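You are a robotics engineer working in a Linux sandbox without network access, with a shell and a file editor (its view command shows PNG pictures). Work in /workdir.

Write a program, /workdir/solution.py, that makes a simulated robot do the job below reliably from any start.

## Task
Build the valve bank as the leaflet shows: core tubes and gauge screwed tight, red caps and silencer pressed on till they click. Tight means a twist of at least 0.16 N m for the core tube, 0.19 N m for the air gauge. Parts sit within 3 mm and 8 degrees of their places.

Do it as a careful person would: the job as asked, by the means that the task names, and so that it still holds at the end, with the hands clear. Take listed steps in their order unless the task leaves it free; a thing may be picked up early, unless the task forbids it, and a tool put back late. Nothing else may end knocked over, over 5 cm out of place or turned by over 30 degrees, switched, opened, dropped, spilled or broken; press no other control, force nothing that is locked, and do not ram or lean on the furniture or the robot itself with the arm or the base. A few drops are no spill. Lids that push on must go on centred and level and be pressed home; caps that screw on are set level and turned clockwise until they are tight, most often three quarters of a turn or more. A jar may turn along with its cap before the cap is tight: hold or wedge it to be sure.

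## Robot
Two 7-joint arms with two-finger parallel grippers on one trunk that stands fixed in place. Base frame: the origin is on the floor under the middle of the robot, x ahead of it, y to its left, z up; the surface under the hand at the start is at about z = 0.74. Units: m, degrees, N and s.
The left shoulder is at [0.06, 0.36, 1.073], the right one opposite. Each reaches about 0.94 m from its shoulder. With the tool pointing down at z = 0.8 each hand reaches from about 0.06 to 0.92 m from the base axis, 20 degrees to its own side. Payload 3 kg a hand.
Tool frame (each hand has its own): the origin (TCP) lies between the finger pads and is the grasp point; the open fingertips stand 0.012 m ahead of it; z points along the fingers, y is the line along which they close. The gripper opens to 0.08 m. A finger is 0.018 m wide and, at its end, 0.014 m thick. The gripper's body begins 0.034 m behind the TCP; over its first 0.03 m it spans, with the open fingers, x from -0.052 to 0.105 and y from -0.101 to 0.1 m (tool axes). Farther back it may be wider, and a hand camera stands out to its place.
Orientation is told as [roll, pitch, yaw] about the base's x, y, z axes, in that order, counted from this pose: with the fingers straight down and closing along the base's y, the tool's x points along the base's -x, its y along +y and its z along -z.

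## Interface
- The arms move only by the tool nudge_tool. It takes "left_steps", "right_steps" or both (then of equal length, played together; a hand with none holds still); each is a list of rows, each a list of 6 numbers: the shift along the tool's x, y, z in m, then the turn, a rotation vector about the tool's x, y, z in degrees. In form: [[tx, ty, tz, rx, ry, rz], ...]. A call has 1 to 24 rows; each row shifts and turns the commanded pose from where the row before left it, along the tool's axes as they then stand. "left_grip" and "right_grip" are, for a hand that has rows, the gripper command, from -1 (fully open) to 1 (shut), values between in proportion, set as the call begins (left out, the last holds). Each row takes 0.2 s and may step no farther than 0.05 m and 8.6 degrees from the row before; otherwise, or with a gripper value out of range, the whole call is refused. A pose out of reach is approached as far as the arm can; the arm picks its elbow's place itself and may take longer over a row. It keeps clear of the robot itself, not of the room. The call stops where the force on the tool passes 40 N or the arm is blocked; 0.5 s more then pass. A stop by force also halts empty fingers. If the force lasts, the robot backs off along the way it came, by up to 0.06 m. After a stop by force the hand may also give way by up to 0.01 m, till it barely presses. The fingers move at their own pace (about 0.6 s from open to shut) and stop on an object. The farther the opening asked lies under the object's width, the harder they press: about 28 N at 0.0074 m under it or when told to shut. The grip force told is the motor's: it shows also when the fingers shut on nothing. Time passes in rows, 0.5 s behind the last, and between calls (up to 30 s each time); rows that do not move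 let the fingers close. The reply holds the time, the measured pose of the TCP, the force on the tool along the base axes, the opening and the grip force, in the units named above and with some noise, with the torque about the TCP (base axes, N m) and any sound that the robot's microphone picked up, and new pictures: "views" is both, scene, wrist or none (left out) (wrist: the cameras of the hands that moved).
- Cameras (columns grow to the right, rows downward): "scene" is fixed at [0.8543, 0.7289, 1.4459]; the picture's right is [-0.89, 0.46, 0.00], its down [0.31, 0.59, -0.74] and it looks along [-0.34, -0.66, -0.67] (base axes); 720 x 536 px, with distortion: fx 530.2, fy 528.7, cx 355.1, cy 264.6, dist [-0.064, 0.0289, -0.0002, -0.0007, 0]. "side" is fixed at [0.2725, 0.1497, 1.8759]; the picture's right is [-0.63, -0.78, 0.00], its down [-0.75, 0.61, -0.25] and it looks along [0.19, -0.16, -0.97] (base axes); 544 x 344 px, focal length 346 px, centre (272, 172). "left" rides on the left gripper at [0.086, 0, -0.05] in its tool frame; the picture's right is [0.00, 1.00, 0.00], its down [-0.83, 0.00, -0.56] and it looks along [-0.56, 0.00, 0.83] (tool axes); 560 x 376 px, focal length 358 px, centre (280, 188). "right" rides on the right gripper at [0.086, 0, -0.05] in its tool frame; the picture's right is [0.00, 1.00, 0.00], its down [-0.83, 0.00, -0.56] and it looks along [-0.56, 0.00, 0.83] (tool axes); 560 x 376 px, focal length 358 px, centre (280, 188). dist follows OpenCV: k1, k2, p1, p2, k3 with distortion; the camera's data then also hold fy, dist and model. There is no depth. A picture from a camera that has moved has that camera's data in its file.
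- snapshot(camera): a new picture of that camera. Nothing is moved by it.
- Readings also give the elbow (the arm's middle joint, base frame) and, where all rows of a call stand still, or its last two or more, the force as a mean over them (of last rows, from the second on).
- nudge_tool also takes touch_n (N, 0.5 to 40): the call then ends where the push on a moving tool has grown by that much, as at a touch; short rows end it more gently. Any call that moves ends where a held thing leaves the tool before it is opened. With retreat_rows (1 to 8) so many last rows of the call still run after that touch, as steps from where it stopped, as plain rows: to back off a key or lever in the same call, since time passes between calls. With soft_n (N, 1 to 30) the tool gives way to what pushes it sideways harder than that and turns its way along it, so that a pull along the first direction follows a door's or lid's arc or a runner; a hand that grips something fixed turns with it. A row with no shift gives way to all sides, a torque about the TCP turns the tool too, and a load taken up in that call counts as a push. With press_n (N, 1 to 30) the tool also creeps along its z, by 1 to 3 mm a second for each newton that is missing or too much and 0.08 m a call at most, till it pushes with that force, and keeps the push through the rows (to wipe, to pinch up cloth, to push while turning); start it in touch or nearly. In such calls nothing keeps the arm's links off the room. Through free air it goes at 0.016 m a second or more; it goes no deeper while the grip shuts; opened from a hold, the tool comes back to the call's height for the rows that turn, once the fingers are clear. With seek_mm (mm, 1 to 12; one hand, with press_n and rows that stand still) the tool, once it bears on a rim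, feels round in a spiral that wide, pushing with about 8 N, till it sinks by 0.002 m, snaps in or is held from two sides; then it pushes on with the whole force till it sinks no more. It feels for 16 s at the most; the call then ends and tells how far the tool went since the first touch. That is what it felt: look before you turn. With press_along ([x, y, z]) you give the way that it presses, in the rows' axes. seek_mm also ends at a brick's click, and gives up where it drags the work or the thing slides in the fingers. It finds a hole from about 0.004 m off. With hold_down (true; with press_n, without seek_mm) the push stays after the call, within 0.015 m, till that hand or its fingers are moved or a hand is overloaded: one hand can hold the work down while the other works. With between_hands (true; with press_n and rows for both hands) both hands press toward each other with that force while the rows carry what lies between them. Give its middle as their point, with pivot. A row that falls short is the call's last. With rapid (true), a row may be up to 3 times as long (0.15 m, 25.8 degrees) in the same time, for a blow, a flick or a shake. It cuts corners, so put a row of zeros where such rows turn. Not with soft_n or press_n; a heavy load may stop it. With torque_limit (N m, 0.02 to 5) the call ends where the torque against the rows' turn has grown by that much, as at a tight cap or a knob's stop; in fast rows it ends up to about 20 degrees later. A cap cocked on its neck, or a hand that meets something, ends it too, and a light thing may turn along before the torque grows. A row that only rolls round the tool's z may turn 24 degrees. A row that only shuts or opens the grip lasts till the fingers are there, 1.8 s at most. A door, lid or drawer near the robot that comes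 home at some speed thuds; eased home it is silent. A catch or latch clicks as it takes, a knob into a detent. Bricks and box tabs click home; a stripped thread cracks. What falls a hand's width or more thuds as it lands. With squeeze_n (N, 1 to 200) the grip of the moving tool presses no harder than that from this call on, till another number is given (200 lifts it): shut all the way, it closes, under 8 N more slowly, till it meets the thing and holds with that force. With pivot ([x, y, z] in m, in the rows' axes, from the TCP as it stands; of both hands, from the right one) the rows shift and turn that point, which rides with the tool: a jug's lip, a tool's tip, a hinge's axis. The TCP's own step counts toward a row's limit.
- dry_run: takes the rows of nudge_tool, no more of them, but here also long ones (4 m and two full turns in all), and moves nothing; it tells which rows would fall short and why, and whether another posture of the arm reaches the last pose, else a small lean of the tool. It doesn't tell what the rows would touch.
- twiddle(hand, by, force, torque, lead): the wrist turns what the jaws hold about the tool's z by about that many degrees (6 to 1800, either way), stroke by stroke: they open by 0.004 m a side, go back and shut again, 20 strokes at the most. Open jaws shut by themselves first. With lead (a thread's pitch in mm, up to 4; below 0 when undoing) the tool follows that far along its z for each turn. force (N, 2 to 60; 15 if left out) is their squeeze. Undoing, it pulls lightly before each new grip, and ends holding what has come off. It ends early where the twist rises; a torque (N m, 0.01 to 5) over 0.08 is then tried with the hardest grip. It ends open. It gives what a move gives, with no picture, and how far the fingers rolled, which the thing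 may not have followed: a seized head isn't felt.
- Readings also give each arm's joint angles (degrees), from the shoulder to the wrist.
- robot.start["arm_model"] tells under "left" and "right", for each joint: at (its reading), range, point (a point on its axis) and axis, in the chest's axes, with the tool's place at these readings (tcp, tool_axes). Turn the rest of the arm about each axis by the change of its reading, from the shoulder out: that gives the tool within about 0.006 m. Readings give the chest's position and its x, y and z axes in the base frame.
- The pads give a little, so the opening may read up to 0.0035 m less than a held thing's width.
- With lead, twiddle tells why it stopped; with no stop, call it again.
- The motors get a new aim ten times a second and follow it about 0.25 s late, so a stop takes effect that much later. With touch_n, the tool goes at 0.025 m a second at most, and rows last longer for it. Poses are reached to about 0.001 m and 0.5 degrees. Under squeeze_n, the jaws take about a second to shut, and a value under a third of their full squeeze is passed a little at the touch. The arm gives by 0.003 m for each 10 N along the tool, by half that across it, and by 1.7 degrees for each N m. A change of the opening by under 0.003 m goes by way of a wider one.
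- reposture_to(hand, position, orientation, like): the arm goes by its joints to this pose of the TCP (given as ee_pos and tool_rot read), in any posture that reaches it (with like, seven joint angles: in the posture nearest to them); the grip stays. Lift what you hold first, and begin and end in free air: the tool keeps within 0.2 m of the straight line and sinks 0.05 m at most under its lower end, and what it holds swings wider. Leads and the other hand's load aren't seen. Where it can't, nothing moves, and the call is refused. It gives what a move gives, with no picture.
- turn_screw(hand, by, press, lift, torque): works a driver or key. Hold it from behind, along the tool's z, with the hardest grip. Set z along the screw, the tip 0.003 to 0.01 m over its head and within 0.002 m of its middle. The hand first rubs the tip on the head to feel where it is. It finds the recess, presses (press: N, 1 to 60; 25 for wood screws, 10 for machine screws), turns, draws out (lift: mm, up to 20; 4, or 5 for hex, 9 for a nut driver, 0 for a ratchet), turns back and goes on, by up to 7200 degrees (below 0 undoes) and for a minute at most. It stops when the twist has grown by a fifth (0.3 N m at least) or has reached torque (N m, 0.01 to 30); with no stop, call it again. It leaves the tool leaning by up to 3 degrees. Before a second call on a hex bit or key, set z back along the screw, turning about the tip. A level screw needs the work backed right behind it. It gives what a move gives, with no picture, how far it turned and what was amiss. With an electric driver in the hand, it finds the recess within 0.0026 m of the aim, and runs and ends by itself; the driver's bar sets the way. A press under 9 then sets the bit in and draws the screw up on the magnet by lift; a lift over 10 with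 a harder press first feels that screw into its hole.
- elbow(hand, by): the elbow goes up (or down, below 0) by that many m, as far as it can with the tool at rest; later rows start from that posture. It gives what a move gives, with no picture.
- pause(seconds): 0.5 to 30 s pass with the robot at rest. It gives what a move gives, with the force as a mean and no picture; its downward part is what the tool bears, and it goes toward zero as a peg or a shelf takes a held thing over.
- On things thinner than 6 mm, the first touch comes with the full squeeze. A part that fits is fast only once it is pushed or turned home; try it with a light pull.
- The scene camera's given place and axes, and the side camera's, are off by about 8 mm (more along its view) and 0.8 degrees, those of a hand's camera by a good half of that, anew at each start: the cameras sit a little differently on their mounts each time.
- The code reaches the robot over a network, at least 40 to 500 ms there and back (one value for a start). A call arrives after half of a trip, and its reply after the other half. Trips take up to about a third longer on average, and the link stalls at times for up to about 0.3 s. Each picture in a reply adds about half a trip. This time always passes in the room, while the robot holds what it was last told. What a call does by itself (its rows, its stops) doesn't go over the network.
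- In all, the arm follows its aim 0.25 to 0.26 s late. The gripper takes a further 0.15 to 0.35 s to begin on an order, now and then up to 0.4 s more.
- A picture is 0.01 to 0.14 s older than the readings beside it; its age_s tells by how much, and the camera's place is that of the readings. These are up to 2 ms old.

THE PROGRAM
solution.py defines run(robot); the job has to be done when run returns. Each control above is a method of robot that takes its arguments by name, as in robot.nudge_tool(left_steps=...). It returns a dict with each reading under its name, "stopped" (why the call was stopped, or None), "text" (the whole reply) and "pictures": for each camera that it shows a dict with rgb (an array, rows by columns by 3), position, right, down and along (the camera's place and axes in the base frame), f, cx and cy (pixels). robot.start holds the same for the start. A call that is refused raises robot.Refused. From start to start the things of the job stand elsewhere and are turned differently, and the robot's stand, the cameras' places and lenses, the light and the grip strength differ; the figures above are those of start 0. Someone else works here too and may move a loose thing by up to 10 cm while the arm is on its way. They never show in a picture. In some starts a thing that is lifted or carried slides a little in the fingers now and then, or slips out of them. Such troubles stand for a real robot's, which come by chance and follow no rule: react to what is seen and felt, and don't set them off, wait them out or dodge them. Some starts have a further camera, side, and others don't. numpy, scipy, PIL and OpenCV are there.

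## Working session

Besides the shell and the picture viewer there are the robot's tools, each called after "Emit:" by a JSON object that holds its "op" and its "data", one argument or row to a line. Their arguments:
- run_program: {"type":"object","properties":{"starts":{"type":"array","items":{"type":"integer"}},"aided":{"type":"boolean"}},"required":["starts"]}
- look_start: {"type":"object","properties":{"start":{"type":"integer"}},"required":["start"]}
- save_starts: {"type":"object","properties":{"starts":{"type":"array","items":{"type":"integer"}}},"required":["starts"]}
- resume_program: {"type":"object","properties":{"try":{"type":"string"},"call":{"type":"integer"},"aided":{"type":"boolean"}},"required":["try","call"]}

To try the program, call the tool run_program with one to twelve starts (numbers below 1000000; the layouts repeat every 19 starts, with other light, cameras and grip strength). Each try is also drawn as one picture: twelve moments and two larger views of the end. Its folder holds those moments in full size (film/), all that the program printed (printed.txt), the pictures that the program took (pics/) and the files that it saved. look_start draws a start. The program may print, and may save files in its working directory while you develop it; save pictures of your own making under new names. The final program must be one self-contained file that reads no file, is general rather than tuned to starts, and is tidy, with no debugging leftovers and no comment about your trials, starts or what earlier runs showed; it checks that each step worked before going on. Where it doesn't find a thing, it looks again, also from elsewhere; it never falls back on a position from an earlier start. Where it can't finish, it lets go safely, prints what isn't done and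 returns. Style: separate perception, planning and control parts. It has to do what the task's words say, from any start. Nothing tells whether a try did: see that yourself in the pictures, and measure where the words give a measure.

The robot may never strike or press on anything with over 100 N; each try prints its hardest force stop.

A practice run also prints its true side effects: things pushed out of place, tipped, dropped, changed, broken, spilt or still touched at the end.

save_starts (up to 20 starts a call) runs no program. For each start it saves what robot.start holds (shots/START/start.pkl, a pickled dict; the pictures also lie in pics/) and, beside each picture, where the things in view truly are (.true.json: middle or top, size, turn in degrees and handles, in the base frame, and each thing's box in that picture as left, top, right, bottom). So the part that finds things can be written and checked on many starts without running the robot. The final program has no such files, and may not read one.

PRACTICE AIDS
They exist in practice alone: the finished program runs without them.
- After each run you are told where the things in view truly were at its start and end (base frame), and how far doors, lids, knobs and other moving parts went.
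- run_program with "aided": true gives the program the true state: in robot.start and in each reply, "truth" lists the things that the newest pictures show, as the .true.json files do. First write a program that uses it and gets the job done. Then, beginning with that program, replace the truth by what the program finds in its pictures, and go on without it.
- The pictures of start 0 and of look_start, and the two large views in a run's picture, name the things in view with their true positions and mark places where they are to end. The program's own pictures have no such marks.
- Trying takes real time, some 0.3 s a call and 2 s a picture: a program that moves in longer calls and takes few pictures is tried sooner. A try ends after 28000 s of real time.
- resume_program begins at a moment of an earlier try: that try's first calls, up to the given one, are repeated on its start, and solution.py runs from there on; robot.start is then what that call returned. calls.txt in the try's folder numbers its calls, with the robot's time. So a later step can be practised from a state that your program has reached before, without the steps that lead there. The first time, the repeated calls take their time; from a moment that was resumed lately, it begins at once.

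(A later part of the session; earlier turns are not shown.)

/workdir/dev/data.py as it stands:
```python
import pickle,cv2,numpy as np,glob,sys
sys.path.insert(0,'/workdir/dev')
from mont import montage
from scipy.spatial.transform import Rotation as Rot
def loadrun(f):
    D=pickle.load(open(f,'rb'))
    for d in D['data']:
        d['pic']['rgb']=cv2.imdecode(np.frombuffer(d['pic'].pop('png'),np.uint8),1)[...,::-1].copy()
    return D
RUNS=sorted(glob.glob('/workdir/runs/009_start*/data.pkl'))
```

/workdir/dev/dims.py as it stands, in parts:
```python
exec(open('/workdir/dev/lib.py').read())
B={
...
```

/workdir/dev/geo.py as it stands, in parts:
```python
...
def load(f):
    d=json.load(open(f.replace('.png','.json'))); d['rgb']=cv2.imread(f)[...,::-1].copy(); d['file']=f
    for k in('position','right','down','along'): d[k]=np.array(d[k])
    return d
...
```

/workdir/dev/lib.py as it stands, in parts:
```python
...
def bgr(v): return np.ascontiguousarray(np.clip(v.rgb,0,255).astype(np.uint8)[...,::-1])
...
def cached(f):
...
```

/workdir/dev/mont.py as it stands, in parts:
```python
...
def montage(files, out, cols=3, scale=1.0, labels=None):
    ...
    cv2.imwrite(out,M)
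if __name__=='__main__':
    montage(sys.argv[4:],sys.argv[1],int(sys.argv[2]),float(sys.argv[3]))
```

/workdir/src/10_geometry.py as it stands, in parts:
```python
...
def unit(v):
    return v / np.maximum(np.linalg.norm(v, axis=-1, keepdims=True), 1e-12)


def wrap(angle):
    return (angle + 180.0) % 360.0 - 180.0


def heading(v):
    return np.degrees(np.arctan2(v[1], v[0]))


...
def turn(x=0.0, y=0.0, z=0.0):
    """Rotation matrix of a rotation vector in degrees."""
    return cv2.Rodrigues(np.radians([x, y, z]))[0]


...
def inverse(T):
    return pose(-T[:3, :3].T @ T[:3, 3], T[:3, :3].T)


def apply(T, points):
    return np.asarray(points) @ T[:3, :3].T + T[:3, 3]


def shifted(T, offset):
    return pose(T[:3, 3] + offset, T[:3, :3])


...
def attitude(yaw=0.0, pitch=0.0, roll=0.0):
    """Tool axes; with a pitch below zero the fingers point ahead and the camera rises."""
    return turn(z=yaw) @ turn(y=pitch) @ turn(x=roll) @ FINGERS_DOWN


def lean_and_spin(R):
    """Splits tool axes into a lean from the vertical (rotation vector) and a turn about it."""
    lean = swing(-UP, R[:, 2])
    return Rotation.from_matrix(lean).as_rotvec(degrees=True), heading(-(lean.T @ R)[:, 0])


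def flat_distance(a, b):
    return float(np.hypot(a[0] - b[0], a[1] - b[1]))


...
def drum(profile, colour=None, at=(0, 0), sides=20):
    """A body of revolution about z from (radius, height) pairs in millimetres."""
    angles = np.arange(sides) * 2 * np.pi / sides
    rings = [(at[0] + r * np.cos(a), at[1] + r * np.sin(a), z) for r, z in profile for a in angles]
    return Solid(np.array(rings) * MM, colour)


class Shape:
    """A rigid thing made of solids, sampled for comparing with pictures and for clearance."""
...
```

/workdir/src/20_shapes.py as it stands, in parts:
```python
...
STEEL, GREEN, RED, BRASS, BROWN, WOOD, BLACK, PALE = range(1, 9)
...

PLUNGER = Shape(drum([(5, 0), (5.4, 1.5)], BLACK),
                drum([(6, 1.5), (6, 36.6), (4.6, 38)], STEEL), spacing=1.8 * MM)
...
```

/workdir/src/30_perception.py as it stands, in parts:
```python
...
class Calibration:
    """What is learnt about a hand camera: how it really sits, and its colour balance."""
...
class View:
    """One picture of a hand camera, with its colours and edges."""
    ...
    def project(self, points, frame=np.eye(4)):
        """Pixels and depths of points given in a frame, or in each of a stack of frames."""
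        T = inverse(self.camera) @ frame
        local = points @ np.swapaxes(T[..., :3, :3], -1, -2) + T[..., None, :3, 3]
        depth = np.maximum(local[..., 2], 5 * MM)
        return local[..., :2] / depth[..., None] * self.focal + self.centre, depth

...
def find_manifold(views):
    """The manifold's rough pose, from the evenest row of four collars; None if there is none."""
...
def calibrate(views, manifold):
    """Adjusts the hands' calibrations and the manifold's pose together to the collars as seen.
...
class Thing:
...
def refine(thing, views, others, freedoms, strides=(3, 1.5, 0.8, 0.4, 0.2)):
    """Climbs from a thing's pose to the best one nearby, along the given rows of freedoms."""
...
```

```bash
cd /workdir; grep -h -o "stopped.*" runs/00[4-8]*/printed.txt | sed 's/[0-9]\+/N/g' | cut -c1-260 | sort | uniq -c | sort -rn | head -20; python3 - <<'E'
s=open('src/20_shapes.py').read()
a=s.index('PLUNGER = '); b=s.index('GAUGE = ')
s=s[:a]+'''PLUNGER = Shape(drum([(5.9, 0), (5.9, 0.8)], BLACK),
                drum([(5.8, 0.8), (5.8, 35.8), (4.2, 38)], STEEL), spacing=1.8 * MM)
TUBE = Shape(drum([(14.2, 0), (14.9, 1.5), (14.9, 11), (14.5, 12)], BRASS),
             drum([(8.5, 12), (8.5, 45.4), (7.5, 46.4)], STEEL),
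             drum([(4.9, 46.4), (4.9, 52.4), (4.5, 53.6)], STEEL))
COIL = Shape(box((-14.7, 14.7), (-14.7, 14.7), (0, 32.4), BLACK),
             box((14.7, 59.7), (-9.3, 9.3), (14, 28.8), BLACK),
             box((40.2, 48.8), (-4.3, 4.3), (28.8, 29), BRASS),
             box((49, 55), (-3, 3), (0, 14), BRASS),
             drum([(8.9, 32.4), (8.9, 32.5)], BLACK), spacing=3 * MM)
CAP = Shape(drum([(11.8, 0), (12, 12.5), (10, 14)], RED))
'''+s[b:]
open('src/20_shapes.py','w').write(s)
E
cat > src/50_control.py <<'E'


# ======================================================================================
# Control
# ======================================================================================

STILL = [0.0] * 6
MOST_ROWS = 24
SHUT = -1.0


def row_between(a, b):
    step = inverse(a) @ b
    return [*map(float, step[:3, 3]), *map(float, Rotation.from_matrix(step[:3, :3]).as_rotvec(degrees=True))]


class Rig:
    """The robot, its newest reply and its two arms."""

    def __init__(self, robot):
        self.robot, self.reply = robot, robot.start
        self.arms = [Arm(self, hand) for hand in HANDS]

    def call(self, name, **arguments):
        self.reply = getattr(self.robot, name)(**arguments)
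        return self.reply


class Arm:
    """Moves one arm by poses in the base frame; goal is the pose that it is held at."""

    def __init__(self, rig, hand):
        self.rig, self.hand, self.name = rig, hand, hand.name
        self.calibration = Calibration()
        self.goal = self.pose

    def reading(self, name):
        return np.array(self.rig.reply[f"{self.name}_{name}"])

    @property
    def pose(self):
        roll, pitch, yaw = self.reading("tool_rot")
        return pose(self.reading("ee_pos"), attitude(yaw, pitch, roll))

    @property
    def gap(self):
        return float(self.reading("finger_gap"))

    def nudge(self, rows, opening=None, **options):
        """Plays rows and returns why they were stopped, or None."""
        if opening is not None:
            options[f"{self.name}_grip"] = float(np.clip(1 - opening / 0.04, -1, 1))
        return self.rig.call("nudge_tool", **{f"{self.name}_steps": rows}, **options)["stopped"]

    def move(self, target, stride=0.04, rest=0, **options):
        """Goes straight to a pose and returns why it was stopped short, or None."""
        path = self.hand.path(self.goal, target, stride)
        rows = [row_between(a, b) for a, b in zip(path, path[1:])] + [STILL] * rest
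        for first in range(0, len(rows), MOST_ROWS):
            stop = self.nudge(rows[first:first + MOST_ROWS], **options)
            if stop:
                self.goal = self.pose
                return stop
        self.goal = target
        if np.linalg.norm(self.pose[:3, 3] - target[:3, 3]) > 4 * MM:
            self.goal = self.pose
        return None

    def settle(self, target, tolerance=0.4 * MM, tries=5):
        """Goes to a pose and works off the error that friction in the joints leaves."""
        for _ in range(tries):
            stop = self.move(target, rest=1)
            error = self.pose @ inverse(target)
            miss = self.pose[:3, 3] - target[:3, 3]
            twist = Rotation.from_matrix(error[:3, :3]).as_rotvec(degrees=True)
            if stop or (np.linalg.norm(miss * [1, 1, 0.5]) < tolerance and np.linalg.norm(twist) < 0.6):
                return stop
            self.goal = pose(target[:3, 3] + 0.6 * miss, turn(*0.6 * twist) @ target[:3, :3])
        return None

    def grip(self, opening, **options):
        self.nudge([STILL], opening, **options)

    def look(self):
        """A picture of the hand's camera, taken at rest."""
        self.nudge([STILL], views="wrist")
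        picture = self.rig.reply["pictures"][self.name]
        return View(picture, self.reading("ee_pos"), self.gap, self.calibration)
E
cat > src/40_planning.py <<'E'


# ======================================================================================
# Planning
# ======================================================================================

@dataclass(frozen=True)
class Hand:
    """What one arm can reach."""
    name: str
    side: int

    @property
    def shoulder(self):
        return np.array([0.06, 0.36 * self.side, 1.073])

    def easy_spin(self, position):
        """The tool's yaw at which the last joint stands in the middle of its range."""
        return heading(position - self.shoulder) - 45 * self.side

    def spin(self, T):
        middle = self.easy_spin(T[:3, 3])
        return middle + wrap(lean_and_spin(T[:3, :3])[1] - middle)

    def path(self, start, end, stride, swivel=7.5):
        """Poses along a straight line; the tool turns the way round that the last joint allows."""
        a, b = (np.r_[T[:3, 3], lean_and_spin(T[:3, :3])[0], self.spin(T)] for T in (start, end))
        turning = np.linalg.norm((b - a)[3:5]) + abs(b - a)[6]
        count = int(np.ceil(max(np.linalg.norm((b - a)[:3]) / stride, turning / swivel, 1e-6)))
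        return [pose(v[:3], turn(*v[3:6]) @ attitude(v[6])) for v in np.linspace(a, b, count + 1)]


HANDS = (Hand("left", 1), Hand("right", -1))
E
cat > dev/xlib.py <<'E'


import pickle
DATA=[]
_look=Arm.look
def look(self,tag=''):
    v=_look(self); r=self.rig.reply; p=dict(r['pictures'][self.name]); p['png']=cv2.imencode('.png',p.pop('rgb')[...,::-1])[1].tobytes()
    DATA.append(dict(tag=tag,hand=self.name,pic=p,read={k:x for k,x in r.items() if k not in('pictures','truth')},truth=r.get('truth')))
    return v
Arm.look=look
def save(): pickle.dump(dict(data=DATA),open('data.pkl','wb'))
def show(a,tag=''):
    l=a.rig.reply; h=a.name
    extra=[x[:150] for x in l['text'].split('\n') if not x.startswith(('left_','right_','chest','time_s')) and 'allow a turn' not in x]
    return f"{tag} t={l['time_s']:.0f} p={l[h+'_ee_pos']} r={l[h+'_tool_rot']} F={l[h+'_ft_force']} T={l[h+'_ft_torque']} gap={l[h+'_finger_gap']} gf={l[h+'_grip_force']} ".replace(', ',' ')+' '.join(extra)
LOG=open('log.txt','w')
def log(*a): print(*a,file=LOG,flush=True)
def tool(x,y,z,yaw=0,pitch=0,roll=0): return pose([x,y,z],attitude(yaw,pitch,roll))
def near(rig,name,xy):
    L=[t for t in rig.reply['truth'] if t['name']==name]
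    return min(L,key=lambda t:flat_distance(t['centre'],xy)) if L else None
def quick_cal(rig,arms):
    for a in rig.arms: a.move(tool(0.33,0.52*a.hand.side,1.05))
    V=[]; M=None
    for a in arms:
        s=a.hand.side
        a.move(tool(0.48,0,1.0)); V.append(a.look('survey')); M=find_manifold(V); C=M[:2,3]
        for yaw,z,off in((0,0.93,0),(-90,0.90,0),(-160,0.92,0),(50,0.91,0.02),(0,0.86,0.06)):
            a.move(tool(C[0],C[1]+off*s,z,yaw*s)); V.append(a.look('cal'))
        a.move(tool(0.5,0.3*s,0.95)); a.move(tool(0.33,0.52*s,1.05))
    return calibrate(V,M)[0]
def roll(deg,per=24,lead=0.0):
    n=int(np.ceil(abs(deg)/per)); return [[0,0,lead*deg/n/360,0,0,deg/n]]*n
E
cat > dev/x1.py <<'E'
def shape_test(rig):
    a=rig.arms[0]; rig.arms[1].move(tool(0.33,-0.52,1.05))
    a.move(tool(0.37,0.50,0.95,0),opening=0.02)
    for yaw,p,r,z in((0,0,0,0.76),(0,0,15,0.77),(0,0,30,0.79),(-90,25,0,0.77),(-90,35,0,0.79),(-90,50,0,0.815),(-90,65,0,0.84),(90,-40,0,0.77),(90,-55,0,0.78),(90,-65,0,0.79),(90,-75,0,0.80),(90,-85,0,0.82)):
        a.move(tool(0.37,0.50,0.88,yaw,p,r)); a.move(tool(0.37,0.50,z,yaw,p,r),rest=1)
        a.move(tool(0.37,0.50,0.74,yaw,p,r),stride=0.003,touch_n=3); log(show(a,f'{yaw} {p} {r}'))
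        a.move(tool(0.37,0.50,0.88,yaw,p,r))
    a.move(tool(0.40,0.45,0.95))
def tube_in(rig,M,a,xy,S):
    a.move(tool(*xy,0.92),opening=0.045); a.move(tool(*xy,0.84)); v=a.look('close'); t=near(rig,'core tube',xy)
    th=refine(Thing(TUBE,pose([*t['centre'][:2],0.74])),[v],[],np.eye(6)[:2]); xy=th.pose[:2,3]; log('tube',xy,t['centre'])
    a.move(tool(*xy,0.778),stride=0.015); a.settle(tool(*xy,0.774),tries=2); a.grip(SHUT); log(show(a,'grip'))
    a.move(tool(*xy,0.89)); a.move(tool(*S,0.89,70)); a.move(tool(*S,0.852,70)); a.settle(tool(*S,0.8435,70)); log(show(a,'over'))
    a.move(tool(*S,0.808,70),stride=0.003,touch_n=6); log(show(a,'ins'))
    if a.pose[2,3]>0.8155: a.nudge([STILL]*4,press_n=8,seek_mm=3); a.goal=a.pose; log(show(a,'seek'))
    for i in range(5):
        stop=a.nudge(roll(270,24,0.001),torque_limit=0.12); log(show(a,'turn'),near(rig,'core tube',S))
        a.grip(0.028); a.goal=a.pose; a.move(tool(*S,a.pose[2,3],70))
        if stop: break
        a.grip(SHUT)
def state(rig,a,S,tag):
    t=near(rig,'core tube',S); log(show(a,tag),'YAW',t['yaw'],t['foot_top_z'])
def torque_test(rig,xy,strong):
    a=rig.arms[0]; M=quick_cal(rig,[a]); S=apply(M,[0,0.09,0])[:2]
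    tube_in(rig,M,a,xy,S); a.look(); state(rig,a,S,'start')
    a.grip(SHUT)
    for i in range(9):
        a.nudge(roll(3,1.5)); state(rig,a,S,'step')
        T=[]
        for k in range(2): rig.call('pause',seconds=0.5); T.append(a.reading('ft_torque')[2])
        log('   ',T)
    a.grip(0.028); a.look(); state(rig,a,S,'open')
    for per in (6,20):
        a.grip(SHUT); a.nudge(roll(40,per)); state(rig,a,S,'slip%d'%per); a.grip(0.028); a.look(); state(rig,a,S,'open')
    a.goal=a.pose; a.move(tool(*S,a.pose[2,3],70))
    rig.call('twiddle',hand='left',by=60,force=30,torque=0.2,lead=1.0); state(rig,a,S,'twiddle'); a.look(); state(rig,a,S,'open')
    a.goal=a.pose; a.move(tool(*S,0.81,0),opening=0.045); a.settle(tool(*S,0.805,0))
    a.move(tool(*S,0.789,0),stride=0.002,touch_n=3); state(rig,a,S,'palm')
    a.move(shifted(a.goal,0.0005*UP)); a.grip(SHUT); a.look(); rig.robot.snapshot(camera='scene'); state(rig,a,S,'nut')
    for i in range(8):
        a.nudge(roll(3,1.5)); state(rig,a,S,'nutstep')
    a.grip(0.045); a.look(); state(rig,a,S,'open'); a.goal=a.pose; a.move(shifted(a.goal,0.08*UP))
def run(robot):
    rig=Rig(robot); x=[t for t in robot.start['truth'] if t['name']=='valve plunger'][0]['centre']
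    if abs(x[0]-0.451)<0.002: shape_test(rig); torque_test(rig,(0.672,0.436),1)
    else: torque_test(rig,(0.398,0.02),0)
    save()
E
cat src/[1-5]*.py dev/xlib.py dev/x1.py > solution.py; python3 -c "import solution"; rm -f log.txt
```

```text
     10 stopped in row N (left hand): the force on the tool changed by as much as was asked; the commanded pose now lies on the row's line, as far along as the tool got
      7 stopped in row N (right hand): the torque grew by the amount asked; the commanded pose is now the measured one
      7 stopped in row N (left hand): the torque grew by the amount asked; the commanded pose is now the measured one
      3 stopped in row N (left hand): it sank and bears again, or is held from two sides; the commanded pose is now the measured one
      1 stopped: the twist at the wrist rose to the torque asked for
      1 stopped in row N (right hand): the force on the tool changed by as much as was asked; the commanded pose now lies on the row's line, as far along as the tool got
```

Emit:
{"op": "run_program", "data": {
  "starts": [19,37],
  "aided": true
}}

```text
start 19: the program ran to its end; ended at 275 s after 169 calls; force stops 1, the hardest at 40 N; side effects: none; picture: runs/010_start19/film.png
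truly, at the start (base frame, m): valve plunger middle [0.451, 0.153, 0.759], turned -157.0 degrees; valve coil middle [0.439, 0.07, 0.757], turned -146.0 degrees; valve plunger middle [0.545, 0.445, 0.759], turned 30.0 degrees; valve coil middle [0.672, 0.038, 0.757], turned 108.0 degrees; valve plunger middle [0.477, -0.382, 0.759], turned -116.0 degrees; valve coil middle [0.676, -0.043, 0.757], turned 34.0 degrees; valve plunger middle [0.457, -0.181, 0.759], turned -121.0 degrees; valve coil middle [0.442, -0.061, 0.757], turned -77.0 degrees; core tube middle [0.403, 0.15, 0.767], turned -141.0 degrees; coil cap middle [0.697, 0.133, 0.747], turned -126.0 degrees; core tube middle [0.672, 0.436, 0.767], turned -53.0 degrees; coil cap middle [0.634, 0.385, 0.747], turned 8.0 degrees; core tube middle [0.711, -0.169, 0.767], turned 17.0 degrees; coil cap middle [0.387, -0.351, 0.747], turned 133.0 degrees; core tube middle [0.801, -0.415, 0.767], turned -140.0 degrees; coil cap middle [0.577, -0.496, 0.747], turned 113.0 degrees
truly, at the end (base frame, m): valve plunger middle [0.451, 0.153, 0.759], turned -157.0 degrees; valve coil middle [0.439, 0.07, 0.757], turned -146.0 degrees; valve plunger middle [0.545, 0.445, 0.759], turned 30.0 degrees; valve coil middle [0.672, 0.038, 0.757], turned 108.0 degrees; valve plunger middle [0.477, -0.382, 0.759], turned -116.0 degrees; valve coil middle [0.676, -0.043, 0.757], turned 34.0 degrees; valve plunger middle [0.457, -0.181, 0.759], turned -121.0 degrees; valve coil middle [0.442, -0.061, 0.757], turned -77.0 degrees; core tube middle [0.403, 0.15, 0.767], turned -141.0 degrees; coil cap middle [0.697, 0.133, 0.747], turned -126.0 degrees; core tube middle [0.568, 0.07, 0.803], turned 17.0 degrees; coil cap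 middle [0.634, 0.385, 0.747], turned 8.0 degrees; core tube middle [0.711, -0.169, 0.767], turned 17.0 degrees; coil cap middle [0.387, -0.351, 0.747], turned 133.0 degrees; core tube middle [0.801, -0.415, 0.767], turned -140.0 degrees; coil cap middle [0.577, -0.496, 0.747], turned 113.0 degrees

start 37: the program ran to its end; ended at 209 s after 114 calls; force stops 0; side effects: none; picture: runs/010_start37/film.png
truly, at the start (base frame, m): valve plunger middle [0.652, 0.025, 0.759], turned 39.0 degrees; valve coil middle [0.703, -0.08, 0.757], turned 173.0 degrees; valve plunger middle [0.429, 0.317, 0.759], turned 85.0 degrees; valve coil middle [0.693, 0.4, 0.757], turned 177.0 degrees; valve plunger middle [0.472, -0.388, 0.759], turned -132.0 degrees; valve coil middle [0.692, -0.273, 0.757], turned -8.0 degrees; valve plunger middle [0.812, -0.485, 0.759], turned -72.0 degrees; valve coil middle [0.78, -0.337, 0.757], turned 168.0 degrees; core tube middle [0.398, 0.02, 0.767], turned -38.0 degrees; coil cap middle [0.761, 0.233, 0.747], turned -112.0 degrees; core tube middle [0.598, 0.212, 0.767], turned 82.0 degrees; coil cap middle [0.446, 0.301, 0.747], turned -144.0 degrees; core tube middle [0.549, -0.576, 0.767], turned 10.0 degrees; coil cap middle [0.837, -0.491, 0.747], turned 49.0 degrees; core tube middle [0.894, -0.396, 0.767], turned 107.0 degrees; coil cap middle [0.663, -0.408, 0.747], turned 81.0 degrees
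truly, at the end (base frame, m): valve plunger middle [0.652, 0.025, 0.759], turned 39.0 degrees; valve coil middle [0.703, -0.08, 0.757], turned 173.0 degrees; valve plunger middle [0.429, 0.317, 0.759], turned 85.0 degrees; valve coil middle [0.693, 0.4, 0.757], turned 177.0 degrees; valve plunger middle [0.472, -0.388, 0.759], turned -132.0 degrees; valve coil middle [0.692, -0.273, 0.757], turned -8.0 degrees; valve plunger middle [0.812, -0.485, 0.759], turned -72.0 degrees; valve coil middle [0.78, -0.337, 0.757], turned 168.0 degrees; core tube middle [0.568, -0.03, 0.803], turned 32.0 degrees; coil cap middle [0.761, 0.233, 0.747], turned -112.0 degrees; core tube middle [0.598, 0.212, 0.767], turned 82.0 degrees; core tube middle [0.549, -0.576, 0.767], turned 10.0 degrees; coil cap middle [0.837, -0.491, 0.747], turned 49.0 degrees; core tube middle [0.894, -0.396, 0.767], turned 107.0 degrees; coil cap middle [0.663, -0.408, 0.747], turned 81.0 degrees; air gauge middle [0.543, -0.337, 0.759], turned 63.0 degrees
```

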